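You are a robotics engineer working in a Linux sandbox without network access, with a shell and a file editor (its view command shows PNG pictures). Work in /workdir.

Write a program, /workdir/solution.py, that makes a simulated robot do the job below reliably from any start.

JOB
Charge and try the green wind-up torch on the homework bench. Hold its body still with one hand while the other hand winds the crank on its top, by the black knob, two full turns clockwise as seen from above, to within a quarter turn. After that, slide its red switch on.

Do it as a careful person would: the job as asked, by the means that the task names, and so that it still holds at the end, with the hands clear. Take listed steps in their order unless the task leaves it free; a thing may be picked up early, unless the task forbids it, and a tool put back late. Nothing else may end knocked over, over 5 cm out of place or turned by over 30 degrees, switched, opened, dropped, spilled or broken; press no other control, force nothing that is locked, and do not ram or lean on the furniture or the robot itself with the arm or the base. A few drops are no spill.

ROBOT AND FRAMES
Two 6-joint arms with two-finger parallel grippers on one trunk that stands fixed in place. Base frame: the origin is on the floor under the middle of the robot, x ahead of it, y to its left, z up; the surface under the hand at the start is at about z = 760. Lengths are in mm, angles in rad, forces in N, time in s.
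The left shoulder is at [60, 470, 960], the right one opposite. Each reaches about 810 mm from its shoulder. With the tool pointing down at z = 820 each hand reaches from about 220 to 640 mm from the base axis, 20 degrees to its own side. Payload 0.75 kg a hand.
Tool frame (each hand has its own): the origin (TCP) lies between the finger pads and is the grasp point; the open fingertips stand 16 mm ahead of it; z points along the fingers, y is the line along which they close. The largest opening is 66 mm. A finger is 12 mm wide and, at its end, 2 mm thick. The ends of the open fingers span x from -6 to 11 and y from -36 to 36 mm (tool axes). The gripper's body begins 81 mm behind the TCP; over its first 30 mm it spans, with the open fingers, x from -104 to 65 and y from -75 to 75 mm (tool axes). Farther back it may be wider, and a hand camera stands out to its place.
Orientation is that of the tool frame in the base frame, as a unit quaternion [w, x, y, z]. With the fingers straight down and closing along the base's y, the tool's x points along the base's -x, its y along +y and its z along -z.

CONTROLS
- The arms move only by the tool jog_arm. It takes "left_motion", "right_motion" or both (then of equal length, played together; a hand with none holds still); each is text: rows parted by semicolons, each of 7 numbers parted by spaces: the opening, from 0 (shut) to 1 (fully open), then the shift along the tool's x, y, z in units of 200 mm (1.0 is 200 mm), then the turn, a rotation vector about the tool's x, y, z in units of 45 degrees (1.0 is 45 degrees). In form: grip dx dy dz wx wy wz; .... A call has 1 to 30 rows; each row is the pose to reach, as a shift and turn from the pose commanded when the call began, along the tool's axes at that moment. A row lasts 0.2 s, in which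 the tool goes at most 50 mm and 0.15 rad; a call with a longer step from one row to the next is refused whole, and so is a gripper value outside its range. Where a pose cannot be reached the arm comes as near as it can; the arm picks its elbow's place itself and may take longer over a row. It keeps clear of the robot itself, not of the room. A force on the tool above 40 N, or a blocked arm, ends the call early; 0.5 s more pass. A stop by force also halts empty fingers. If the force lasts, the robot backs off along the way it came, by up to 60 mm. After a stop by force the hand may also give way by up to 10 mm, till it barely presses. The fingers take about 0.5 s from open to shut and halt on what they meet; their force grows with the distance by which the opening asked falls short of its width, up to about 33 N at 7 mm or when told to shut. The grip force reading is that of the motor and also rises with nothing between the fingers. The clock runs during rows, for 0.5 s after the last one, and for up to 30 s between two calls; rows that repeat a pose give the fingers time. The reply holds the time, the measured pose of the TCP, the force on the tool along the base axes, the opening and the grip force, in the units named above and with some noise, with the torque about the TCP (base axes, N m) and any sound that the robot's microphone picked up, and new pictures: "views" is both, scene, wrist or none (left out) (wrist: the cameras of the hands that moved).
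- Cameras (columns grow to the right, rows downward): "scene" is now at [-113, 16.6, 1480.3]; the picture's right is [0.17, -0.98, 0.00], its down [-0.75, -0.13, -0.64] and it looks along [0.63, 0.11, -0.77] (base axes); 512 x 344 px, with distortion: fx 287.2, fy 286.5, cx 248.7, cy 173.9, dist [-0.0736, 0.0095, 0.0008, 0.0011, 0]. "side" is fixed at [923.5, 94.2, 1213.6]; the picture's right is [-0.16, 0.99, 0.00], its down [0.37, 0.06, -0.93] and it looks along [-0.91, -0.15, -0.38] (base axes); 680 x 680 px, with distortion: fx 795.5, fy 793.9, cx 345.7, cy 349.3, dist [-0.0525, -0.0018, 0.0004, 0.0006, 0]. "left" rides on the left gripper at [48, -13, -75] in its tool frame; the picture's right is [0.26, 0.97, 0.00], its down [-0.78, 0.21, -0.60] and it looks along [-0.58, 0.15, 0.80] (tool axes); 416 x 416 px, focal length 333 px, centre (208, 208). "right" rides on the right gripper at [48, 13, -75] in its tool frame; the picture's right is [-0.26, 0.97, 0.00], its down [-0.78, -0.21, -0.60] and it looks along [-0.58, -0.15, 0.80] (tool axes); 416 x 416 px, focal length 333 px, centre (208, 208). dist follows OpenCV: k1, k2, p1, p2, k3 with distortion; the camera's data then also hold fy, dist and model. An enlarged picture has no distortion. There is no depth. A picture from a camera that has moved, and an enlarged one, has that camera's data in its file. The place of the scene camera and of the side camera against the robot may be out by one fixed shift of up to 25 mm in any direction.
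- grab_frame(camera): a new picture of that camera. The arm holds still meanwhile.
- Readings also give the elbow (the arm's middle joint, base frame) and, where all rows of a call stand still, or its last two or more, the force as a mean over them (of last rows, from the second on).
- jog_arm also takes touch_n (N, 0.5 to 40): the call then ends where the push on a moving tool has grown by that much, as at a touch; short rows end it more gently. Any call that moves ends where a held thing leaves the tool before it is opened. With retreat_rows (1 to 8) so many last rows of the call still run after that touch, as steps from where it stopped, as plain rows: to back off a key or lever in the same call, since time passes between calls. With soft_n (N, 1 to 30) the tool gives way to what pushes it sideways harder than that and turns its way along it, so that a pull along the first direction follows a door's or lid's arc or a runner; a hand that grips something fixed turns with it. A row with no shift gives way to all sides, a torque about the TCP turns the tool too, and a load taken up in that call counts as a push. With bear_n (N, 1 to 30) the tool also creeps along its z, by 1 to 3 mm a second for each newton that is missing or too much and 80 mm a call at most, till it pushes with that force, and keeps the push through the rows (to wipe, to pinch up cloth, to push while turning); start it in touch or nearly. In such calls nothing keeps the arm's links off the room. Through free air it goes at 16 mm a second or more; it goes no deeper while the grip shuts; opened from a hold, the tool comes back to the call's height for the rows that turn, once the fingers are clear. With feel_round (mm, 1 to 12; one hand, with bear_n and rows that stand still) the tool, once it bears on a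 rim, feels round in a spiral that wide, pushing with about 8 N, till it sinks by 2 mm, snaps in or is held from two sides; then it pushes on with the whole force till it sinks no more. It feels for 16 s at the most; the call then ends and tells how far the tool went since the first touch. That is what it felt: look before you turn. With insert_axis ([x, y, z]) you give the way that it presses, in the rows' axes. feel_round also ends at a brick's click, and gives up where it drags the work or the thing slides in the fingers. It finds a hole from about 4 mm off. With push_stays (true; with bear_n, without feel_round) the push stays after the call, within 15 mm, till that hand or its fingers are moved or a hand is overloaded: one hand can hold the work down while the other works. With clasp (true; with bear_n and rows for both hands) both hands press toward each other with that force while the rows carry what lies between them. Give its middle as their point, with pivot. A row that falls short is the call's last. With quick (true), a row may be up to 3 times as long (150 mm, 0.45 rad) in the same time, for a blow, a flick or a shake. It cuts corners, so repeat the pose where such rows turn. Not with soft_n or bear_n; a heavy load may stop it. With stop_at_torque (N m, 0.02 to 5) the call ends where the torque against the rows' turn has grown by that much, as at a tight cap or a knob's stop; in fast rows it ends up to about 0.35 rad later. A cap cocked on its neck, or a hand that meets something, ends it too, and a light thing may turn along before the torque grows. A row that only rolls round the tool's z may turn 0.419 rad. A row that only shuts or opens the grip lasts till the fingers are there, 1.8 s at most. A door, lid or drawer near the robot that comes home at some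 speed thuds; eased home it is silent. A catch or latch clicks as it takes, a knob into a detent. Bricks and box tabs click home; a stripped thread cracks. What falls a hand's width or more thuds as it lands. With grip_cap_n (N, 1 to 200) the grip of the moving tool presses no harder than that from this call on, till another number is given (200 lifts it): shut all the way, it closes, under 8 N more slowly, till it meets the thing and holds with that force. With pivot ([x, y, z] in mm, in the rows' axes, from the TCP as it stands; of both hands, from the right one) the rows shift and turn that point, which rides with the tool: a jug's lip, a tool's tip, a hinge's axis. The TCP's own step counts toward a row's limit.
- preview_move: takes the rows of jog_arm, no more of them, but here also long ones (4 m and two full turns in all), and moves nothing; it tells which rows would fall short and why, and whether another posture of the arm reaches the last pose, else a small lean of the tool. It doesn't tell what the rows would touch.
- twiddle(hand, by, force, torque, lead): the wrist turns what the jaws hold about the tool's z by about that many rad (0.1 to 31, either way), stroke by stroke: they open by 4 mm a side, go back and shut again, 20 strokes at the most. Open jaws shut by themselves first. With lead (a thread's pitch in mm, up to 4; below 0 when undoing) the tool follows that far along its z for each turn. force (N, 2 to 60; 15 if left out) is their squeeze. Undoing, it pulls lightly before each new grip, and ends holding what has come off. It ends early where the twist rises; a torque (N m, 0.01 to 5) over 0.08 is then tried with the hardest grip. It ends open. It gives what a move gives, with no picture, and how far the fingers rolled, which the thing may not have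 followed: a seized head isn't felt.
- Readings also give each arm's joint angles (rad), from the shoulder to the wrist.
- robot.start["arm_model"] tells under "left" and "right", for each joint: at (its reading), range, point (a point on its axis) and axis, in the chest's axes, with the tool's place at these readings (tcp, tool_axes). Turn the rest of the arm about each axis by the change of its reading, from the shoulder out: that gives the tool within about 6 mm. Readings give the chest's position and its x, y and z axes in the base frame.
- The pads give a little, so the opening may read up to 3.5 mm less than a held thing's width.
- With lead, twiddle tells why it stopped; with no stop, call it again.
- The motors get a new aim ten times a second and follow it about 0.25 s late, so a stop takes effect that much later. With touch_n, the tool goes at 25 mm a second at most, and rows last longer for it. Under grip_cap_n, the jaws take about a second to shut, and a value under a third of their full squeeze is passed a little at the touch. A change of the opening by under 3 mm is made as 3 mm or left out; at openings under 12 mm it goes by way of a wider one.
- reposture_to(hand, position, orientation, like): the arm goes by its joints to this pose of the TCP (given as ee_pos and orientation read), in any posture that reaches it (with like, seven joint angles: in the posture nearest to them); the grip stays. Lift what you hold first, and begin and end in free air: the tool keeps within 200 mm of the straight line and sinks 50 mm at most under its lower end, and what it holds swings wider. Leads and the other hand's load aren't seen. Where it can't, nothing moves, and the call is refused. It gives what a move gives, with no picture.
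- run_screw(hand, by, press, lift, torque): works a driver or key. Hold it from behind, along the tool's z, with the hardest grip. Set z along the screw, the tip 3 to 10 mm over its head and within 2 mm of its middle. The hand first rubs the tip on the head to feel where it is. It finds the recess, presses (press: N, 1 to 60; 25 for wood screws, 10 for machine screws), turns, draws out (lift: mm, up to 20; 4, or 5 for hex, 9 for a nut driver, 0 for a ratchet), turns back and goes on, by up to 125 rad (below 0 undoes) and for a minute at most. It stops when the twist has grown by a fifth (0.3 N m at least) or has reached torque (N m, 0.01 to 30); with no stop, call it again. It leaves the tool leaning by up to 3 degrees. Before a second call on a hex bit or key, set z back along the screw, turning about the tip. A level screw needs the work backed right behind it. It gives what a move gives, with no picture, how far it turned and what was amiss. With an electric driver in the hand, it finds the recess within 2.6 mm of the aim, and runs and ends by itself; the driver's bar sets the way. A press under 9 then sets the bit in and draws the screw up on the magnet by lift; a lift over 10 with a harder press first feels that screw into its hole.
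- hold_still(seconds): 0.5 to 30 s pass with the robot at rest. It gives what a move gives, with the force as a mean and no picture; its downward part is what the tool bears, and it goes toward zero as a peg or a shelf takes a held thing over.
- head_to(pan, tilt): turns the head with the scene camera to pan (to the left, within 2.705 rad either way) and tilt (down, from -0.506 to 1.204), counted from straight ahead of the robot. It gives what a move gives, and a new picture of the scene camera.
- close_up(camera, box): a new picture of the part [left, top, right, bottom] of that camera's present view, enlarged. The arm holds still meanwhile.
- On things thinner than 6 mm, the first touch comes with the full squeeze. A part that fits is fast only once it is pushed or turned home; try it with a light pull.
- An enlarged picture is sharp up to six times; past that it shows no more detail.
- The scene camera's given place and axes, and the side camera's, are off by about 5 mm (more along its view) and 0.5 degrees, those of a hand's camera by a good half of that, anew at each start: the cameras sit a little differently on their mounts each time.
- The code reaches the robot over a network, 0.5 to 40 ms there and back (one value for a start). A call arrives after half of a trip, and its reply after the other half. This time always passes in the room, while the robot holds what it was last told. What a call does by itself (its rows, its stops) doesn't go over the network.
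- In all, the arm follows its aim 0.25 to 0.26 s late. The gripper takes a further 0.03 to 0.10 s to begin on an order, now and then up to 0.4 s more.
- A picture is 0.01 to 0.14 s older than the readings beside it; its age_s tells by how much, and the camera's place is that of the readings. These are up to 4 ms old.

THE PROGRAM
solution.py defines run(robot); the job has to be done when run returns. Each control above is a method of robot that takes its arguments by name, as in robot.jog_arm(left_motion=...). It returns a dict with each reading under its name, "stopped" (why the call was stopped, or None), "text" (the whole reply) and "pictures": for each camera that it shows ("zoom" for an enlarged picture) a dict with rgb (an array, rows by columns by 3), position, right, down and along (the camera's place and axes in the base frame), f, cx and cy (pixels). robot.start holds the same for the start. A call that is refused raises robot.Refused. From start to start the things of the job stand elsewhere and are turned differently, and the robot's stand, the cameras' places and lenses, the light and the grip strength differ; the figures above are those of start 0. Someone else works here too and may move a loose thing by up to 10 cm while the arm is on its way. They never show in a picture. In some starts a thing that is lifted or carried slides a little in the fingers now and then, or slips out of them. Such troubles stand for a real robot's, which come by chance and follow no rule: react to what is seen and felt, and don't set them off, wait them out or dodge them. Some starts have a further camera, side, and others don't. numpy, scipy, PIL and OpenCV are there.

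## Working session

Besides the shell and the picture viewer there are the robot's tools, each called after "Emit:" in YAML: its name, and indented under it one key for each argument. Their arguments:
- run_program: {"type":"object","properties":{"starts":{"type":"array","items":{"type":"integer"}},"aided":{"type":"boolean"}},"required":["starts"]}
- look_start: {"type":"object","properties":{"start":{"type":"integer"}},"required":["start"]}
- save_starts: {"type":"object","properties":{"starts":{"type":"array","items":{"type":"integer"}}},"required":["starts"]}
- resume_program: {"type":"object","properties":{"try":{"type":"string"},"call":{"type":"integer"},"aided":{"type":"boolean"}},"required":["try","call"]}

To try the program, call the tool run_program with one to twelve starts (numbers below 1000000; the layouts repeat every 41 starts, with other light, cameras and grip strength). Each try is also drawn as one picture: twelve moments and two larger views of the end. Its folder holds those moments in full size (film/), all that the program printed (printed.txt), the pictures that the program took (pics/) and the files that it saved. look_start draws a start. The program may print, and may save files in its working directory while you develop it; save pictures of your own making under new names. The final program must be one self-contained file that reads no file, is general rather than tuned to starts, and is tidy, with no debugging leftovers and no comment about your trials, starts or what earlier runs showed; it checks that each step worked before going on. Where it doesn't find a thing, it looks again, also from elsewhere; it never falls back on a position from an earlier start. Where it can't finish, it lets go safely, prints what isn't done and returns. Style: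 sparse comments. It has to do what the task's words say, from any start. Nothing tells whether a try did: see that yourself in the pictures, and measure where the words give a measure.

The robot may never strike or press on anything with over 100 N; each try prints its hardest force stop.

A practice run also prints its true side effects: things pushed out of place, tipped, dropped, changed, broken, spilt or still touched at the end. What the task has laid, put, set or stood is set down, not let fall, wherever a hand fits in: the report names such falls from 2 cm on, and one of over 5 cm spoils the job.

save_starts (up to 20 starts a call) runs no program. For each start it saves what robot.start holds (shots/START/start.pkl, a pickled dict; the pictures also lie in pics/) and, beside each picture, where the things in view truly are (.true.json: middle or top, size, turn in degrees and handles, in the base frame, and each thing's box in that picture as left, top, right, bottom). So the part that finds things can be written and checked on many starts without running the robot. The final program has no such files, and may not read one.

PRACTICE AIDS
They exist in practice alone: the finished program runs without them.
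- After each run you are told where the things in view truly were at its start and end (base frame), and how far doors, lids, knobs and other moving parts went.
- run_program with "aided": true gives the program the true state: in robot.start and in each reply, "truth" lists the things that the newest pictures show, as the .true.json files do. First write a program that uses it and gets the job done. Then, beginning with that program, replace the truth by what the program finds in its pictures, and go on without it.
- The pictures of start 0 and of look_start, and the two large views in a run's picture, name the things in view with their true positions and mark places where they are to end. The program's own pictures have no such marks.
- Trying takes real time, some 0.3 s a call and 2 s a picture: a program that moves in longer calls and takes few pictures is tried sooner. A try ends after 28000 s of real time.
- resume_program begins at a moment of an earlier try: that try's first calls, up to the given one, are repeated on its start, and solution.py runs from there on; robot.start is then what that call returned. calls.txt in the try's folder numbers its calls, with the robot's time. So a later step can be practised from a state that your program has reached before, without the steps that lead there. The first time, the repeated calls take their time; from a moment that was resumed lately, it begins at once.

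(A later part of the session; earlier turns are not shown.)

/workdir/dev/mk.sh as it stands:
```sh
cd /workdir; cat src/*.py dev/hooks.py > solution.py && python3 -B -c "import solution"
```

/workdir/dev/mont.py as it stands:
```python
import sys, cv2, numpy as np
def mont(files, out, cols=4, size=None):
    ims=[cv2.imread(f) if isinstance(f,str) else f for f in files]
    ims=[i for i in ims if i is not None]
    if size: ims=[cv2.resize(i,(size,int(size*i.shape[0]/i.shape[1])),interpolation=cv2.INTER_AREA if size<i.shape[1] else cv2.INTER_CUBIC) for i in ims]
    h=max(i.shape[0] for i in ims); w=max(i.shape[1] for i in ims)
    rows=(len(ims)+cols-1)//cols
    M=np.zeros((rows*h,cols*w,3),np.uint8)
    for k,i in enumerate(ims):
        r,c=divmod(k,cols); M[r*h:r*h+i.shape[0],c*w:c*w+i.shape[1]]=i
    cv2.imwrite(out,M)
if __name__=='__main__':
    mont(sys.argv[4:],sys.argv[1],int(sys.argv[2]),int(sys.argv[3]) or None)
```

```bash
cd /workdir && cat src/40_job.py
```

```text
# ---------------------------------------------------------------- the job

ANY_YAW, SAME_YAW = rad(np.arange(0, 360, 10)), rad(np.arange(-20, 21, 10))
HEAD_POSES = [(0.0, 0.85), (-0.5, 0.8), (0.5, 0.8), (0.0, 0.6), (0.0, 1.05), (-1.0, 0.85), (1.0, 0.85)]
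# How far off the torch may be in height, tilt, crank angle and switch travel, at a first look and at later ones.
FIRST_LOOK, NEAR_LOOK, HELD_LOOK = (8, 3, 8, 0.5), (3, 1, 4, 0.5), (10, 3, 4, 0.5)
CRANK_LOOK, SWITCH_LOOK = (3, 1, 40, 0.5), (4, 2, 4, 8)
WINDING, WINDING_SLACK, STROKE = rad(732), rad(8), rad(60)
ABOVE_KNOB, TRIAL_LIFT, CARRY_LIFT = 40.0, 33.0, 18.0
HOLD_DOWN, CRANK_FORCE, SWITCH_FORCES = 20.0, 20.0, (9.0, 18.0, 27.0)


class Job:
    def __init__(self, robot):
        self.rig = Rig(robot)
        self.arms = self.rig.arms
        self.bench = self.torch = self.crank = self.crank_goal = None
        self.slide, self.wound = 0.0, False
        self.holder = self.held = None

    def left_to_do(self):
        return "the switch is not on" if self.wound else "the crank is not wound two turns and the switch is not on"

    def do(self):
        self.find_cameras()
        for attempts_left in range(5, -1, -1):
            try:
                front, rear = self.take_hold()
                if not self.wound:
                    self.wind(rear)
                self.change_hands(front, rear)
                return self.switch_on(front)
            except Setback:
                if not attempts_left:
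                    raise
                self.let_go()

    # ---- looking

    def find_cameras(self):
        for hand, arm in self.arms.items():
            offset = mount_offset(View(self.rig.robot.start["pictures"][hand]), arm.read(), arm.gap())
            arm.park()
            if offset is None:
                offset = mount_offset(View(self.rig.picture(hand)), arm.read(), arm.gap())
            if offset is not None:
                arm.mount = offset

    def note_crank(self, angle):
        self.crank = angle if self.crank is None else self.crank + wrap(angle - self.crank)

    def survey(self):
        """Find the torch and map the bench with the head camera, the hands out of the way."""
        for arm in self.arms.values():
            arm.park()
        for pan, tilt in HEAD_POSES:
            scene = self.rig.scene(pan, tilt)
            for place in green_places(scene)[:3]:
                guess = Sighting(lying(*place[:2], 0), 0, self.slide)
                seen = search(self.rig.zoom(scene, place), guess, 45, ANY_YAW, (1, 0.3, 180, 8))
                if seen and seen.shows("switch", 3, 0.2):
                    self.torch, self.bench = levelled(seen.frame), Bench(scene, seen)
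                    self.note_crank(seen.crank)
                    return
        raise Unfinished("the torch is not in sight")

    def sight(self, arm, reach=12, slack=NEAR_LOOK):
        """Look for the torch with a hand's camera, and bring the hand's and the torch's place into agreement."""
        view = self.rig.view(self.rig.picture(arm.hand), arm.hand)
        seen = search(view, Sighting(self.torch, self.crank, self.slide), reach + 20, SAME_YAW, slack)
        if seen is None or apart(levelled(seen.frame), self.torch)[0] > reach:
            return None
        if self.holder is None:
            self.torch = levelled(seen.frame)
        arm.correct(self.torch @ np.linalg.inv(seen.frame) @ arm.tool())
        if seen.shows_crank():
            self.note_crank(seen.crank)
        return seen

    def inspect(self, arm, grip):
        """Bring a hand over a grip and find the torch from there, or else from a little higher."""
        arm.rise(110)
        arm.swing(self.torch @ vantage(grip))
        arm.limber()
        seen = self.sight(arm, 45, FIRST_LOOK)
        if seen is None and self.holder is not None:
            arm.move(self.torch @ raised(vantage(grip), 30))
            seen = self.sight(arm, 45, FIRST_LOOK)
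        return seen

    # ---- gripping

    def grasp(self, arm, grip):
        """Lower the open hand and grip the body; False if the torch is no longer there or something is in the way."""
        for hover in (above(grip, 80), above(grip, LOW_HOVER)):
            arm.move(self.torch @ hover)
            if not self.sight(arm):
                break
            arm.settle(self.torch @ hover, 3)
        else:
            if arm.move(self.torch @ grip, 8) and arm.settle(self.torch @ grip, 2) < 6:
                arm.grip(0)
                if self.has_body(arm):
                    return True
        self.release(arm)
        return False

    @staticmethod
    def has_body(arm):
        return abs(arm.gap() - BODY_WIDTH + 1) < 4

    def hold_down(self, arm):
        self.holder = arm
        self.sight(arm)
        self.rig.send({arm: [arm.slack(), arm.brace(HOLD_DOWN / 2), arm.brace(HOLD_DOWN)]})
        self.held = np.linalg.inv(arm.tool()) @ self.torch

    def follow_holder(self):
        if not self.has_body(self.holder):
            raise Setback("the torch slipped from the holding hand")
        self.torch = levelled(self.holder.tool() @ self.held)

    def release(self, arm):
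        if arm.opening < 1:
            on_body = self.has_body(arm)
            self.rig.send({arm: [arm.slack()]})
            arm.grip(66)
            if on_body:
                arm.move(self.torch @ above(self.on_torch(arm), LOW_HOVER), 8)
        if self.holder is arm:
            self.holder = None
        arm.rise(110)

    def let_go(self):
        for arm in sorted(self.arms.values(), key=lambda arm: arm is self.holder):
            self.release(arm)
            arm.park()

    def sinking(self, arm, grip):
        """How far the lifted torch has sunk in the fingers, if the picture shows that."""
        expected = arm.tool() @ np.linalg.inv(grip)
        view = self.rig.view(self.rig.picture(arm.hand), arm.hand)
        seen = search(view, Sighting(expected, self.crank, self.slide), 20, SAME_YAW, HELD_LOOK)
        return max(((expected - seen.frame) @ grip)[2, 3], 0) if seen else 0

    def carry(self, arm, goal):
        """Lift the gripped torch, move it low over the bench to a goal and set it down; sooner if it slides."""
        self.sight(arm)
        grip = self.on_torch(arm)
        count = steps_needed(self.torch, goal, 12, 0.06) + 1
        way = way_between(self.torch, goal, np.arange(1, count + 1) / count)
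        arm.move(self.torch @ raised(grip, TRIAL_LIFT), 8, learn=False)
        arm.settle(self.torch @ raised(grip, TRIAL_LIFT), 4)
        sunk = self.sinking(arm, grip)
        for leg in np.array_split(way, 1 + count // 10):
            if sunk > 8 or not self.has_body(arm):
                break
            done = arm.drive([arm.joints_for(frame @ raised(grip, CARRY_LIFT)) for frame in leg], learn=False)
            sunk = self.sinking(arm, grip)
            if not done:
                break
        self.torch = levelled(arm.tool() @ np.linalg.inv(grip))
        if self.has_body(arm):
            arm.move(self.torch @ raised(grip, sunk - 4), 5, learn=False)
        self.release(arm)

    def choose_grip(self, leeway):
        """The hand and grip to use now, and where to carry the torch first if the hands lack room where it lies."""
        here = self.torch[None]
        if self.bench.fitness(here)[0] > self.bench.fitness(PLACES).max() - leeway and work_room(here)[0] > 0.02:
            return front_hand(self.torch), FRONT_GRIP, None
        plan = plan_carry(self.bench, self.torch, itertools.product(HANDS, carrying_grips(self.crank)))
        if plan is None:
            raise Unfinished("the torch lies out of reach")
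        return plan[1:]

    def take_hold(self):
        """Have one hand hold the front of the body, at a place where both hands can work; gives both arms."""
        found = None
        for attempt in range(10):
            surveyed = not found
            if surveyed:
                self.survey()
            hand, grip, goal = self.choose_grip(0.07 + 0.02 * attempt)
            arm, other, expected = self.arms[hand], self.arms[OTHER[hand]], self.torch
            other.park()
            found = self.inspect(arm, grip)
            if found and surveyed:
                # The hand's camera places the torch better than the head's; the map shifts with it.
                self.bench.origin += self.torch[:2, 3] - expected[:2, 3]
                if goal is not None:
                    goal = (plan_carry(self.bench, self.torch, [(hand, grip)]) or [goal])[-1]
            found = found and self.grasp(arm, grip)
            if found and goal is None:
                self.hold_down(arm)
                return arm, other
            if found:
                self.carry(arm, goal)
        raise Unfinished("the torch could not be taken hold of")

    def change_hands(self, front, rear):
        self.release(rear)
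        if not (self.inspect(rear, REAR_GRIP) and self.grasp(rear, REAR_GRIP)):
            raise Setback("the torch could not be gripped at its crank end")
        self.hold_down(rear)
        self.release(front)

    # ---- working on the held torch

    def labour(self, arm, poses, forces):
        """Drive a hand against expected forces, all in the torch's frame, while the holder takes up the reaction."""
        poses, forces = self.torch @ np.array(poses), np.array(forces) @ self.torch[:3, :3].T
        path = [arm.joints_for(p) for p in poses]
        spots = apply(np.linalg.inv(self.holder.tool()) @ poses, PAD)[:, 0]
        done = self.rig.send({arm: arm.commands(path, [arm.lead(q, force) for q, force in zip(path, forces)]),
                              self.holder: [self.holder.brace(HOLD_DOWN, -f, spot) for f, spot in zip(forces, spots)]})
        self.follow_holder()
        return done

    def ease(self, arm):
        self.rig.send({arm: [arm.slack()], self.holder: [self.holder.brace(HOLD_DOWN)]})
        self.follow_holder()

    def on_torch(self, arm):
        return np.linalg.inv(self.torch) @ arm.tool()

    def rehearse(self, arm):
        """Calibrate the arm by pictures from both ends of two strokes, made in the air above the crank."""
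        samples = []
        for crank in (self.crank - np.pi, self.crank):
            poses = plan_stroke(arm.hand, self.torch, crank, STROKE)
            for grip in (poses[-1], poses[0]):
                arm.move(self.torch @ raised(grip, ABOVE_KNOB + 5), 20)
                if self.sight(arm, 20):
                    samples.append((arm.joints(), arm.tool()))
        if len(samples) > 2:
            arm.calibrate(samples)

    def find_knob(self, arm, height):
        """Turn the open hand for the next stroke, around the knob or above it, and see where the crank stands."""
        arm.move(self.torch @ raised(plan_stroke(arm.hand, self.torch, self.crank, STROKE)[0], height), 25)
        seen = self.sight(arm, 15, CRANK_LOOK)
        return seen and seen.shows_crank()

    def stroke(self, arm, around, force):
        """Grip the knob and wind it on with a force; gives how far the hand fell short, or None if it missed the knob."""
        poses = plan_stroke(arm.hand, self.torch, self.crank, self.crank - self.crank_goal)
        if not around:
            arm.move(self.torch @ raised(poses[0], ABOVE_KNOB), 20)
            arm.settle(self.torch @ raised(poses[0], ABOVE_KNOB), 3)
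        arm.move(self.torch @ poses[0], 25 if around else 8)
        if arm.settle(self.torch @ poses[0], 2) > 5:
            return None
        self.ease(arm)
        short = None
        if abs(arm.grip(0) - KNOB_WIDTH + 1) < 3:
            angles = np.array([crank_under(p) for p in poses[1:]])
            self.labour(arm, poses[1:], force * np.c_[np.sin(angles), -np.cos(angles), 0 * angles])
            self.note_crank(crank_under(self.on_torch(arm)))
            short = THROW * wrap(self.crank - angles[-1])
            self.ease(arm)
        arm.grip(50)
        return short

    def wind(self, arm):
        if not self.inspect(arm, raised(REAR_GRIP, 20)):
            raise Setback("the winding hand's camera does not find the torch")
        self.rehearse(arm)
        force, around, reached, idle = 4.0, False, np.inf, 0
        while idle < 8:
            short, idle = None, idle + 1
            if self.find_knob(arm, 3 if around else ABOVE_KNOB + 5 * idle):
                if self.crank_goal is None:
                    self.crank_goal = self.crank - WINDING
                if self.crank < self.crank_goal + WINDING_SLACK:
                    self.wound = True
                    return
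                if self.crank < reached - rad(5):
                    reached, idle = self.crank, 0
                short = self.stroke(arm, around, force)
            around = short is not None
            if around:
                force = np.clip(force + 0.35 * np.clip(short, -8, 8), 0, CRANK_FORCE)
            else:
                arm.rise(KNOB_TOP + 35)
        raise Setback("the crank does not go round")

    def push_switch(self, arm, most):
        """Push the switch along, harder only while it doesn't give, up to its end or a greatest force."""
        force, travel = 0.0, -np.inf
        for _ in range(20):
            before, travel = travel, self.on_torch(arm)[0, 3] - thumb(SWITCH_FACE, 0)[0, 3]
            if travel - before < 2:
                if force >= most or before > SWITCH_TRAVEL - 0.5:
                    break
                force += 3
            if travel > SWITCH_TRAVEL + 5:
                break
            poses = [thumb(SWITCH_FACE + travel + step, 0) for step in (2.5, 5)]
            if not self.labour(arm, poses, [(force, 0, 0)] * 2):
                break
        self.ease(arm)

    def switch_on(self, arm):
        start = thumb(SWITCH_FACE - 8, 0)
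        for most in SWITCH_FORCES + (None,):
            arm.move(self.torch @ raised(start, 50))
            seen = self.sight(arm, 20, SWITCH_LOOK)
            if not (seen and seen.shows("switch", 8, 0.4)):
                raise Setback("the switch is not in sight")
            self.slide = np.clip(seen.slide, 0, SWITCH_TRAVEL)
            if self.slide > SWITCH_TRAVEL - 1:
                return
            if most is None:
                raise Setback("the switch does not slide")
            arm.grip(3)
            arm.move(self.torch @ raised(start, 20), 8)
            arm.settle(self.torch @ raised(start, 20), 2)
            arm.move(self.torch @ start, 4, learn=False)
            self.push_switch(arm, most)
            arm.move(self.torch @ raised(start, 30), 8)
            arm.grip(66)


def run(robot):
    job = Job(robot)
    try:
        job.do()
    except (Unfinished, Setback, robot.Refused) as reason:
        print(f"Not done: {job.left_to_do()} ({reason}).")
    try:
        job.let_go()
    except robot.Refused as reason:
        print(f"Not done: the hands are not clear ({reason}).")
```

```bash
cd /workdir && cat dev/hooks.py; cat dev/tp3.py; cat dev/why.py; ls runs | tail -30
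```

```text
# ======== development hooks
import pickle, time
np.set_printoptions(precision=1, suppress=True, linewidth=220)
LOG = []; MOVES = []
import builtins
_OUT = []
def print(*a):
    t = ' '.join(str(x) for x in a); _OUT.append(t)
    if t.startswith(('!!', 'Not done')): builtins.print(len(_OUT), t[:150])
def _draw(view, s, k=2):
    im = np.clip(view.rgb, 0, 255).astype(np.uint8)[..., ::-1].copy()
    im[view.hidden] = im[view.hidden] // 2 + np.array([50, 0, 50], np.uint8)
    im = cv2.resize(im, None, fx=k, fy=k, interpolation=cv2.INTER_CUBIC)
    if s is not None:
        for n, P in torch_parts(s.frame, s.crank, s.slide).items():
            uv = view.project(view.facing(P))
            H = cv2.convexHull(np.round((uv * k + (k - 1) / 2) * 16).astype(np.int32))
            cv2.polylines(im, [H], True, (255, 255, 0), 1, cv2.LINE_AA, 4)
    return im
def _truth(reply):
    t = {x['name']: x for x in reply.get('truth') or []}
    out = ''
    if 'wind-up torch' in t:
        x = t['wind-up torch']; out += ' T %s yaw %s tilt %s' % (x['centre'], x['yaw'], x['tilt'])
    if 'torch crank' in t: out += ' crank %s' % t['torch crank']['now']
    if 'wind-up torch switch' in t: out += ' sw %s' % t['wind-up torch switch']['now']
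    return out
_send = Rig.send
def send(rig, paths):
    r = _send(rig, paths); R = rig.reading
    extra = [l for l in R['text'].split('\n') if any(w in l for w in ('reach', 'sound', 'heard', 'stop', 'clear')) and 'stops so far' not in l]
    for self, aims in paths.items():
        print('  %s t=%.1f rows=%d tool=%s lag=%s F=%s gap=%.1f/%.1f %s %s%s' % (self.hand[0], R['t'], len(aims), self.tool()[:3, 3],
          (1000 * (self.joints() - inverse(self.hand, self.aim))).round().astype(int), R[self.hand + '_contact_force'], self.gap(), R[self.hand + '_grasp_force'], R['stopped'] or '', extra or '', _truth(R)))
    MOVES.append({'hands': [a.hand for a in paths], 'aims': {h: a.aim for h, a in rig.arms.items()}, 'tools': {h: a.tool() for h, a in rig.arms.items()}, 'reply': {k: v for k, v in R.items() if k != 'pictures'}})
    return r
Rig.send = send
_search = search
def search(view, *a):
    t0 = time.process_time(); s = _search(view, *a); n = len(LOG)
    LOG.append((dict(view.__dict__), (dict(a[0].__dict__),) + a[1:])); cv2.imwrite('fit%02d.jpg' % n, _draw(view, s, 1.5))
    if s is None: print('FIT', n, None)
    else: print('FIT', n, s.frame[:3, 3], 'yaw %.1f' % np.degrees(heading(s.frame)), 'tilt', np.degrees(s.frame[:2, 2]), 'crank %.1f slide %.1f' % (np.degrees(wrap(s.crank)), s.slide), list(s.matched.values()), list(s.sought.values()), s.doubt, 'g %.2f %.2f' % (s.green_inside, s.green_around), '%.1fs' % (time.process_time() - t0))
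    return s
_run = run
def run(robot):
    try: _run(robot)
    finally:
        open('log.txt', 'w').write('\n'.join(_OUT) + '\n')
        for d, a in LOG: d['rgb'] = d['rgb'].astype(np.uint8)
        pickle.dump(LOG, open('log.pkl', 'wb')); pickle.dump(MOVES, open('moves.pkl', 'wb'))
_labour = Job.labour
def labour(self, arm, poses, forces):
    r = _labour(self, arm, poses, forces)
    print('    LABOUR f=%.1f' % np.linalg.norm(forces[-1]), 'err', self.on_torch(arm)[:3, 3] - poses[-1][:3, 3], 'torch', self.torch[:2, 3], '%.1f' % np.degrees(heading(self.torch)), 'crank %.0f' % (-90 - np.degrees(self.crank)) if not self.wound else 'travel %.1f' % (self.on_torch(arm)[0, 3] - thumb(SWITCH_FACE, 0)[0, 3]), _truth(self.rig.reading))
    if SIDE and self.wound and 'side' in self.rig.robot.start['pictures']:
        v = View(self.rig.robot.start['pictures']['side']); c = v.project(apply(self.torch, SWITCH)[0])
        self.rig.robot.close_up(camera='side', box=[int(x) for x in np.r_[c - 60, c + 60]])
    return r
Job.labour = labour
SIDE = False
_limber = Arm.limber
def limber(self):
    _limber(self); print('    LAGS', self.hand, (self.lag * 1000).round().astype(int).tolist())
Arm.limber = limber
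_sinking = Job.sinking
def sinking(self, arm, grip):
    r = _sinking(self, arm, grip); print('    SUNK', r); return r
Job.sinking = sinking
_cal = Arm.calibrate
def calibrate(self, s):
    _cal(self, s); print('    BIAS', self.hand, np.degrees(self.bias), len(s))
Arm.calibrate = calibrate
for _name in ('survey', 'inspect', 'grasp', 'release', 'carry', 'wind', 'switch_on', 'let_go', 'sight', 'rehearse', 'change_hands', 'push_switch'):
    def _wrap(name, f):
        def g(self, *a, **k):
            if name != 'sight': print('>>', name, *[x.hand for x in a if isinstance(x, Arm)], *['%s/%.0f/%.0f' % (x[:3, 3], np.degrees(heading(x)), np.degrees(np.arcsin(x[2, 0]))) for x in a if isinstance(x, np.ndarray)])
            try: r = f(self, *a, **k)
            except Setback as e:
                print('!! SETBACK', name, e); raise
            if name == 'sight': print('    corr', a[0].hand, a[0].offset, np.degrees(rotvec(a[0].twist))) if r else print('!! NOSIGHT')
            return r
        return g
    setattr(Job, _name, _wrap(_name, getattr(Job, _name)))
import sys; sys.path.insert(0,'/workdir/dev')
from tv import *
ALL=rad(np.arange(0,360,10))
G=carrying_grips(rad(-90)); print(len(G))
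for i in range(41):
    s=pickle.load(open(f'shots/{i}/start.pkl','rb')); t0=time.time()
    T={t['name']:t for t in json.load(open(f'shots/{i}/pics/000_scene.true.json'))['things']}
    v=View(s['pictures']['scene']); pl=green_places(v); f=rough_frames(v,pl[0],40,ALL,0)[0]
    f=rough_frames(v,f[:3,3],15,heading(f)+rad(np.arange(-8,9,2)),0)[0]
    b=Bench(v,Sighting(f,rad(-90),0)); d=np.array(T['wind-up torch']['centre'][:2])-f[:2,3]; b.origin+=d; f[:2,3]+=d
    out='%2d %s %4d best %.2f |'%(i,f[:2,3].round(),np.degrees(heading(f)),b.fitness(PLACES).max())
    for attempt in range(4):
        if b.fitness(f[None])[0]>b.fitness(PLACES).max()-.07-.02*attempt and work_room(f[None])[0]>.02: break
        plan=plan_carry(b,f,[(h,g) for h in HANDS for g in G])
        if plan is None: out+=' NONE'; break
        g=plan[2]; q=inverse(plan[1],f@g); f=plan[3]
        out+=' %s x%.0f t%.0f q3 %.2f ->%s %d'%(plan[1][0],apply(g,PAD)[0,0],np.degrees(np.arcsin(g[2,0])),q[2],f[:2,3],np.degrees(heading(f)))
    h=OTHER[front_hand(f)]; c=rad(-90); L=[]; Q=[]
    while c>rad(-450):
        P=plan_stroke(h,f,c,rad(60)); l=wrap(c-crank_under(P[-1])); L.append(round(np.degrees(l))); c-=l; Q+=list(inverse(h,f@np.array(P)))
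    Q=np.array(Q)
    print(out,'| fit %.2f room %.2f'%(b.fitness(f[None])[0],work_room(f[None])[0]),L,'q3 %.2f room %.2f'%(Q[:,2].min(),joint_room(Q).min()),'front q3 %.2f'%inverse(OTHER[h],f@np.array(FRONT_POSES))[:,2].min())
import sys, pickle, numpy as np, cv2
sys.path.insert(0,'/workdir')
import solution as S
run=sys.argv[1]
L=pickle.load(open('runs/%s/log.pkl'%run,'rb'))
orig=S.Sighting.sound
def sound(self):
    r=orig(self)
    print('   ',r,self.frame[:3,3],np.degrees(S.heading(self.frame)).round(1),'crank %.0f'%np.degrees(S.wrap(self.crank)),list(self.matched.values()),list(self.sought.values()),self.doubt,'%.2f %.2f'%(self.green_inside,self.green_around))
    sound.last=self
    return r
S.Sighting.sound=sound
for i in map(int,sys.argv[2:]):
    d,a=L[i]
    v=S.View.__new__(S.View); v.__dict__.update(d); v.rgb=v.rgb.astype(np.float32)
    g=S.Sighting(None,0,0); g.__dict__.update(a[0])
    print(i)
    s=S._search(v,g,*a[1:])
    cv2.imwrite('/tmp/why%d.jpg'%i,S._draw(v,s or sound.last,1.5))
015_start1
016_start0
016_start2
016_start3
017_start0
017_start2
017_start4
018_start0
018_start2
019_start2
020_start2
021_start2
022_start0
023_start0
024_start0
025_start0
026_start0
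027_start2
028_start0
029_start0
030_start0
031_start0
032_start0
033_start0
034_start0
035_start0
036_start2
036_start23
036_start31
036_start5
```

```bash
cd /workdir && sh dev/mk.sh && ls runs/036_start31 | head -50 && grep -n -E "^>>|^!!|FIT|SUNK|stop" runs/036_start31/printed.txt | cut -c1-220 | head -80
```

```text
calls.txt
film
film.png
fit00.jpg
fit01.jpg
fit02.jpg
fit03.jpg
fit04.jpg
fit05.jpg
fit06.jpg
fit07.jpg
fit08.jpg
fit09.jpg
fit10.jpg
fit11.jpg
fit12.jpg
fit13.jpg
fit14.jpg
fit15.jpg
fit16.jpg
fit17.jpg
fit18.jpg
fit19.jpg
fit20.jpg
fit21.jpg
fit22.jpg
fit23.jpg
fit24.jpg
fit25.jpg
fit26.jpg
fit27.jpg
fit28.jpg
fit29.jpg
fit30.jpg
fit31.jpg
fit32.jpg
fit33.jpg
fit34.jpg
fit35.jpg
fit36.jpg
fit37.jpg
fit38.jpg
fit39.jpg
fit40.jpg
fit41.jpg
fit42.jpg
fit43.jpg
fit44.jpg
fit45.jpg
fit46.jpg
3:>> survey
4:FIT 0 [541.4 -34.5 760.2] yaw -15.1 tilt [-0.3 -0.4] crank -90.5 slide -0.3 [37, 13, 3, 20, 7] [45, 13, 16, 22, 7] [1.1 0.2 1.  0.2 0.3 0.2 1.4 0.9] g 0.90 0.00 0.6s
5:>> inspect left [-18.4   0.   32.2]/-180/-40
10:FIT 1 [526.4 -20.6 751.2] yaw -14.1 tilt [ 1.8 -0.3] crank -91.4 slide -0.0 [47, 24, 0, 28, 10] [47, 24, 0, 29, 10] [0.7 0.1 0.4 0.3 0.3 0.1 2.3 0.5] g 0.92 0.00 0.2s
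12:>> grasp left [-18.4   0.   32.2]/-180/-40
14:FIT 2 [525.2 -22.8 761.3] yaw -14.5 tilt [0.3 0.2] crank -89.3 slide 0.0 [42, 0, 0, 23, 18] [42, 0, 0, 35, 28] [0.6 0.1 0.3 0.2 0.4 0.2 1.4 0.5] g 0.96 0.00 0.2s
18:FIT 3 [524.  -21.6 760.6] yaw -14.4 tilt [-0.6  0.2] crank -87.3 slide -0.1 [71, 52, 0, 20, 17] [76, 63, 0, 53, 29] [0.4 0.  0.1 0.1 0.1 0.1 1.2 0.4] g 0.89 0.00 0.2s
22:>> carry left [470. -40. 760.]/-80/0
23:FIT 4 None
24:!! NOSIGHT
29:FIT 5 None
30:    SUNK 0
31:  l t=30.3 rows=7 tool=[498.7 -13.4 797.6] lag=[0 0 0 0 0 0] F=[-13.3, 19.7, 2.3] gap=54.8/27.8 stopped in row 6 (left hand): the force on the tool passed its limit at 40 N (the readings are from after the stop); the 
32:FIT 6 None
33:    SUNK 0
35:>> release left
40:>> inspect left [-16.5   0.   32.7]/-180/-30
45:FIT 7 [522.3 -30.4 760. ] yaw -23.7 tilt [0.5 0.3] crank -92.4 slide 0.3 [44, 20, 10, 21, 9] [44, 20, 27, 27, 10] [0.6 0.1 0.5 0.4 0.4 0.2 2.6 0.4] g 0.91 0.00 0.2s
47:>> grasp left [-16.5   0.   32.7]/-180/-30
49:FIT 8 [521.7 -33.3 760.2] yaw -24.6 tilt [-0.1  0.4] crank -93.7 slide 0.0 [62, 0, 0, 30, 16] [62, 0, 0, 33, 23] [0.6 0.1 0.3 0.2 0.3 0.2 1.1 0.5] g 0.95 0.00 0.2s
54:FIT 9 [520.2 -31.9 760.6] yaw -23.9 tilt [ 0.6 -0.3] crank -93.6 slide -0.1 [76, 50, 0, 35, 15] [78, 57, 0, 58, 31] [0.4 0.  0.1 0.1 0.1 0.1 1.2 0.4] g 0.90 0.00 0.2s
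58:>> carry left [470.  20. 760.]/-100/0
59:FIT 10 [521.9 -31.5 759.8] yaw -23.6 tilt [-0.8 -0.1] crank -97.3 slide 0.4 [43, 39, 0, 44, 12] [81, 73, 0, 70, 35] [0.2 0.1 0.  0.1 0.1 0.1 1.  0.3] g 0.86 0.00 0.2s
62:  l t=53.6 rows=2 tool=[500.7 -20.2 797.2] lag=[0 0 0 0 0 0] F=[-8.3, 9.2, -2.5] gap=54.8/27.9 stopped in row 2 (left hand): the force on the tool passed its limit at 40 N (the readings are from after the stop); the c
63:FIT 11 [515.6 -25.6 765.3] yaw -23.8 tilt [ 1.6 -1.7] crank -92.9 slide 0.5 [52, 40, 0, 44, 13] [78, 73, 0, 70, 35] [0.2 0.1 0.  0.1 0.1 0.1 1.  0.3] g 0.88 0.01 0.2s
64:    SUNK 0
65:  l t=54.9 rows=8 tool=[501.9 -14.8 796.8] lag=[0 0 0 0 0 0] F=[-18.7, 21.8, 0.1] gap=54.8/27.6 stopped in row 3 (left hand): the force on the tool passed its limit at 40 N (the readings are from after the stop); the 
66:FIT 12 [516.6 -21.7 764.4] yaw -26.8 tilt [-0.4 -0.7] crank -97.3 slide 0.3 [52, 45, 0, 38, 18] [83, 74, 0, 68, 34] [0.2 0.  0.  0.1 0.1 0.1 0.9 0.3] g 0.90 0.01 0.2s
67:    SUNK 1.0054059707337493
69:>> release left
74:>> inspect left [-16.5   0.   32.7]/-180/-30
79:FIT 13 [516.  -23.3 759.5] yaw -27.1 tilt [0.5 0.2] crank -93.1 slide 0.2 [46, 21, 11, 22, 10] [46, 21, 17, 28, 11] [0.5 0.1 0.4 0.3 0.4 0.1 2.7 0.4] g 0.92 0.00 0.2s
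81:>> grasp left [-16.5   0.   32.7]/-180/-30
83:FIT 14 [515.4 -26.  760. ] yaw -27.9 tilt [-0.2  0.2] crank -93.9 slide 0.0 [62, 0, 0, 37, 14] [62, 0, 0, 40, 24] [0.5 0.1 0.3 0.2 0.3 0.2 1.  0.5] g 0.96 0.00 0.2s
86:FIT 15 [514.4 -24.6 760.7] yaw -27.4 tilt [ 0.  -0.1] crank -92.9 slide -0.2 [72, 32, 0, 39, 12] [74, 36, 0, 57, 29] [0.4 0.  0.1 0.1 0.1 0.1 1.2 0.4] g 0.90 0.00 0.2s
92:>> carry left [470.  20. 760.]/-100/0
93:FIT 16 [515.2 -25.  760.2] yaw -27.0 tilt [-0.5 -0.1] crank -93.8 slide 0.6 [59, 39, 0, 39, 17] [83, 73, 1, 69, 35] [0.2 0.1 0.  0.1 0.1 0.1 1.  0.3] g 0.90 0.02 0.2s
97:  l t=79.5 rows=2 tool=[494.9 -12.7 803. ] lag=[0 0 0 0 0 0] F=[-14.8, 17.1, -2.6] gap=54.8/28.2 stopped in row 2 (left hand): the force on the tool passed its limit at 40 N (the readings are from after the stop); the
98:FIT 17 [509.2 -18.9 770.4] yaw -26.8 tilt [ 1.3 -1.4] crank -93.6 slide 0.4 [55, 37, 0, 40, 19] [84, 73, 0, 69, 35] [0.2 0.  0.  0.1 0.1 0.1 0.9 0.3] g 0.90 0.02 0.2s
99:    SUNK 0
100:  l t=80.8 rows=8 tool=[496.9  -8.4 796.8] lag=[0 0 0 0 0 0] F=[-16.8, 20.0, -0.2] gap=54.8/27.9 stopped in row 3 (left hand): the force on the tool passed its limit at 40 N (the readings are from after the stop); th
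101:FIT 18 [510.7 -16.4 763.6] yaw -30.4 tilt [ 0.  -0.3] crank -90.4 slide -0.2 [55, 52, 0, 38, 6] [86, 74, 1, 70, 35] [0.2 0.  0.  0.1 0.1 0.1 1.1 0.3] g 0.91 0.03 0.2s
102:    SUNK 0.6766860894967427
104:>> release left
109:>> inspect left [-16.5   0.   32.7]/-180/-30
114:FIT 19 [512.1 -16.  758.7] yaw -30.7 tilt [0.5 0. ] crank -93.7 slide 0.3 [47, 21, 10, 25, 10] [47, 21, 15, 28, 11] [0.5 0.1 0.4 0.3 0.4 0.1 2.3 0.4] g 0.91 0.00 0.2s
116:>> grasp left [-16.5   0.   32.7]/-180/-30
118:FIT 20 [511.2 -19.  760.1] yaw -31.4 tilt [-0.1  0.2] crank -93.7 slide 0.0 [61, 0, 0, 27, 15] [61, 0, 0, 30, 25] [0.5 0.1 0.3 0.2 0.3 0.2 1.  0.5] g 0.96 0.00 0.2s
122:FIT 21 [509.8 -17.  760.2] yaw -30.7 tilt [ 0.3 -0.3] crank -93.6 slide -0.2 [79, 53, 0, 39, 22] [79, 59, 0, 57, 30] [0.4 0.  0.1 0.1 0.1 0.1 1.1 0.4] g 0.89 0.00 0.2s
129:>> carry left [470.  20. 760.]/-100/0
130:FIT 22 [511.4 -15.4 760.7] yaw -31.1 tilt [-0.9 -0.1] crank -88.8 slide 0.9 [56, 37, 0, 42, 5] [86, 72, 2, 70, 35] [0.1 0.1 0.1 0.1 0.1 0.1 1.  0.2] g 0.89 0.04 0.2s
135:FIT 23 [510.2 -15.6 792.6] yaw -31.1 tilt [ 0.3 -0. ] crank -90.0 slide 0.6 [49, 36, 0, 47, 12] [85, 72, 1, 69, 35] [0.1 0.1 0.1 0.1 0.1 0.1 0.9 0.2] g 0.89 0.07 0.2s
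136:    SUNK 0
138:FIT 24 [495.8  -3.9 779.3] yaw -56.7 tilt [-0.3  0.3] crank -88.0 slide 0.0 [56, 40, 0, 57, 15] [87, 73, 1, 69, 35] [0.1 0.1 0.  0.1 0.1 0.1 0.8 0.3] g 0.87 0.05 0.2s
139:    SUNK 0
141:FIT 25 [482.6   9.8 775. ] yaw -78.4 tilt [ 0.1 -0.2] crank -88.9 slide -0.1 [61, 41, 0, 57, 7] [86, 73, 1, 69, 35] [0.1 0.1 0.1 0.1 0.1 0.1 0.9 0.2] g 0.92 0.04 0.2s
142:    SUNK 0.12479442845272401
144:FIT 26 [468.2  21.  775.3] yaw -100.5 tilt [0.4 0. ] crank -85.7 slide -0.6 [64, 47, 0, 0, 20] [86, 74, 1, 68, 35] [0.1 0.1 0.1 0.1 0.1 0.1 2.  0.2] g 0.93 0.08 0.2s
145:    SUNK 0
147:>> release left
152:>> inspect left [-45.5  -0.   27.1]/0/40
157:FIT 27 [473.7  14.6 766.4] yaw -100.7 tilt [-0.8  3.8] crank -88.0 slide 0.2 [65, 13, 32, 8, 10] [65, 20, 32, 17, 10] [0.1 0.1 0.4 0.5 0.5 0.1 1.  0.3] g 0.91 0.00 0.2s
159:>> grasp left [-45.5  -0.   27.1]/0/40
161:FIT 28 [474.3  15.7 759.9] yaw -100.5 tilt [ 0.5 -2.1] crank -90.1 slide 0.5 [76, 24, 38, 23, 9] [76, 24, 38, 29, 22] [0.1 0.1 0.2 0.3 0.3 0.1 0.6 0.2] g 0.91 0.00 0.2s
166:FIT 29 [474.   15.3 760.7] yaw -100.5 tilt [-0.3  0.3] crank -90.1 slide 0.0 [87, 22, 50, 0, 0] [87, 33, 50, 0, 0] [0.1 0.1 0.2 0.2 0.3 0.1 4.  0.2] g 0.87 0.00 0.2s
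170:FIT 30 [474.1  14.8 760.5] yaw -100.2 tilt [-0.1 -0.2] crank -90.1 slide 0.5 [54, 30, 73, 0, 0] [55, 46, 76, 0, 0] [0.1 0.1 0.2 0.1 0.2 0.1 4.  0.2] g 0.83 0.00 0.2s
173:>> wind right
174:>> inspect right [71.5 -0.  47.1]/-180/40
179:FIT 31 [468.4  24.8 755.8] yaw -98.0 tilt [-1.  -0.1] crank -88.9 slide 0.0 [54, 0, 0, 32, 16] [64, 0, 0, 37, 16] [0.3 0.1 0.7 0.4 0.8 0.2 1.  0.5] g 0.95 0.00 0.2s
181:>> rehearse right
183:FIT 32 [474.8  13.9 760. ] yaw -100.9 tilt [-0.2 -0.1] crank -88.5 slide -0.3 [64, 24, 12, 0, 15] [64, 24, 12, 0, 15] [0.1 0.1 0.4 0.5 0.3 0.1 0.9 0.3] g 0.86 0.00 0.2s
186:FIT 33 [473.   14.5 761.6] yaw -100.1 tilt [ 0.1 -0.2] crank -89.8 slide -0.6 [71, 18, 1, 7, 10] [71, 19, 1, 15, 13] [0.2 0.2 0.5 0.5 0.5 0.2 0.9 0.4] g 0.78 0.00 0.2s
189:FIT 34 [475.7  15.5 760.2] yaw -100.6 tilt [-0.2  0.4] crank -90.3 slide -0.1 [57, 24, 16, 28, 19] [57, 24, 16, 33, 20] [0.1 0.1 0.2 0.2 0.3 0.1 0.6 0.2] g 0.94 0.00 0.2s
192:FIT 35 [472.9  15.4 761.5] yaw -100.4 tilt [ 0.2 -1.2] crank -90.2 slide -0.3 [60, 27, 3, 29, 18] [60, 27, 3, 32, 20] [0.1 0.1 0.4 0.2 0.5 0.1 0.9 0.3] g 0.93 0.00 0.2s
196:FIT 36 [474.2  15.6 760.5] yaw -100.6 tilt [-0.1 -0.2] crank -90.5 slide -0.2 [60, 27, 3, 31, 19] [60, 27, 3, 33, 20] [0.1 0.1 0.5 0.2 0.5 0.1 0.9 0.3] g 0.93 0.00 0.4s
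211:FIT 37 [474.6  14.5 759.5] yaw -100.3 tilt [0.2 0.8] crank -127.5 slide -0.6 [70, 33, 3, 48, 25] [71, 36, 3, 48, 28] [0.1 0.1 0.3 0.2 0.2 0.1 0.5 0.2] g 0.93 0.00 0.4s
224:FIT 38 [473.8  14.8 759.3] yaw -100.4 tilt [-0.1  0.2] crank -166.8 slide -0.7 [82, 25, 7, 46, 10] [85, 32, 7, 46, 27] [0.1 0.1 0.2 0.3 0.1 0.1 0.4 0.2] g 0.92 0.00 0.3s
237:FIT 39 [473.5  15.  759.9] yaw -100.4 tilt [0.3 0.1] crank 164.3 slide -0.7 [91, 25, 10, 42, 10] [91, 31, 10, 45, 26] [0.1 0.1 0.2 0.3 0.1 0.1 0.6 0.2] g 0.86 0.00 0.4s
252:FIT 40 [472.9  15.1 759.8] yaw -100.3 tilt [ 0.5 -0.1] crank 133.6 slide -0.7 [58, 19, 0, 45, 6] [58, 25, 0, 47, 23] [0.1 0.1 0.3 0.4 0.3 0.1 0.9 0.3] g 0.86 0.00 0.3s
265:FIT 41 [471.8  14.7 760.2] yaw -100.4 tilt [ 0.1 -0.4] crank 106.9 slide -0.6 [56, 6, 0, 46, 3] [57, 9, 0, 46, 19] [0.2 0.2 0.3 0.2 0.5 0.2 1.3 0.3] g 0.84 0.00 0.3s
```

```bash
cd /workdir && python3 dev/why.py 036_start31 4 5 6 && python3 dev/mont.py /tmp/m.png 3 500 /tmp/why4.jpg /tmp/why5.jpg /tmp/why6.jpg
```

```text
4
    False [523.7 -21.8 759.6] -14.3 crank -88 [22, 22, 0, 53, 11] [54, 58, 0, 59, 31] [0.1 0.1 0.1 0.2 0.1 0.1 1.  0.3] 0.64 0.01
    False [523.7 -21.9 759.7] -14.3 crank -88 [22, 22, 0, 52, 12] [54, 58, 0, 59, 31] [0.1 0.1 0.1 0.2 0.1 0.1 1.1 0.3] 0.63 0.01
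5
    False [478.1  12.  778.8] -55.7 crank -87 [11, 0, 0, 0, 1] [84, 0, 0, 0, 21] [5.8 2.2 1.  2.8 1.2 2.6 4.  0.5] 0.18 0.29
    False [523.  -19.7 792.5] -14.3 crank -90 [19, 32, 0, 54, 8] [56, 59, 0, 60, 33] [0.1 0.1 0.1 0.2 0.1 0.1 1.  0.3] 0.64 0.01
6
    False [551.7 -31.8 758.4] -40.9 crank -88 [0, 2, 10, 21, 0] [66, 41, 63, 50, 24] [0.3 0.4 0.4 0.8 0.4 0.4 3.8 0.5] 0.36 0.23
    False [515.9 -19.7 765.9] -22.8 crank -88 [22, 39, 0, 49, 15] [57, 71, 0, 61, 33] [0.1 0.1 0.1 0.2 0.1 0.1 1.  0.3] 0.73 0.00
```

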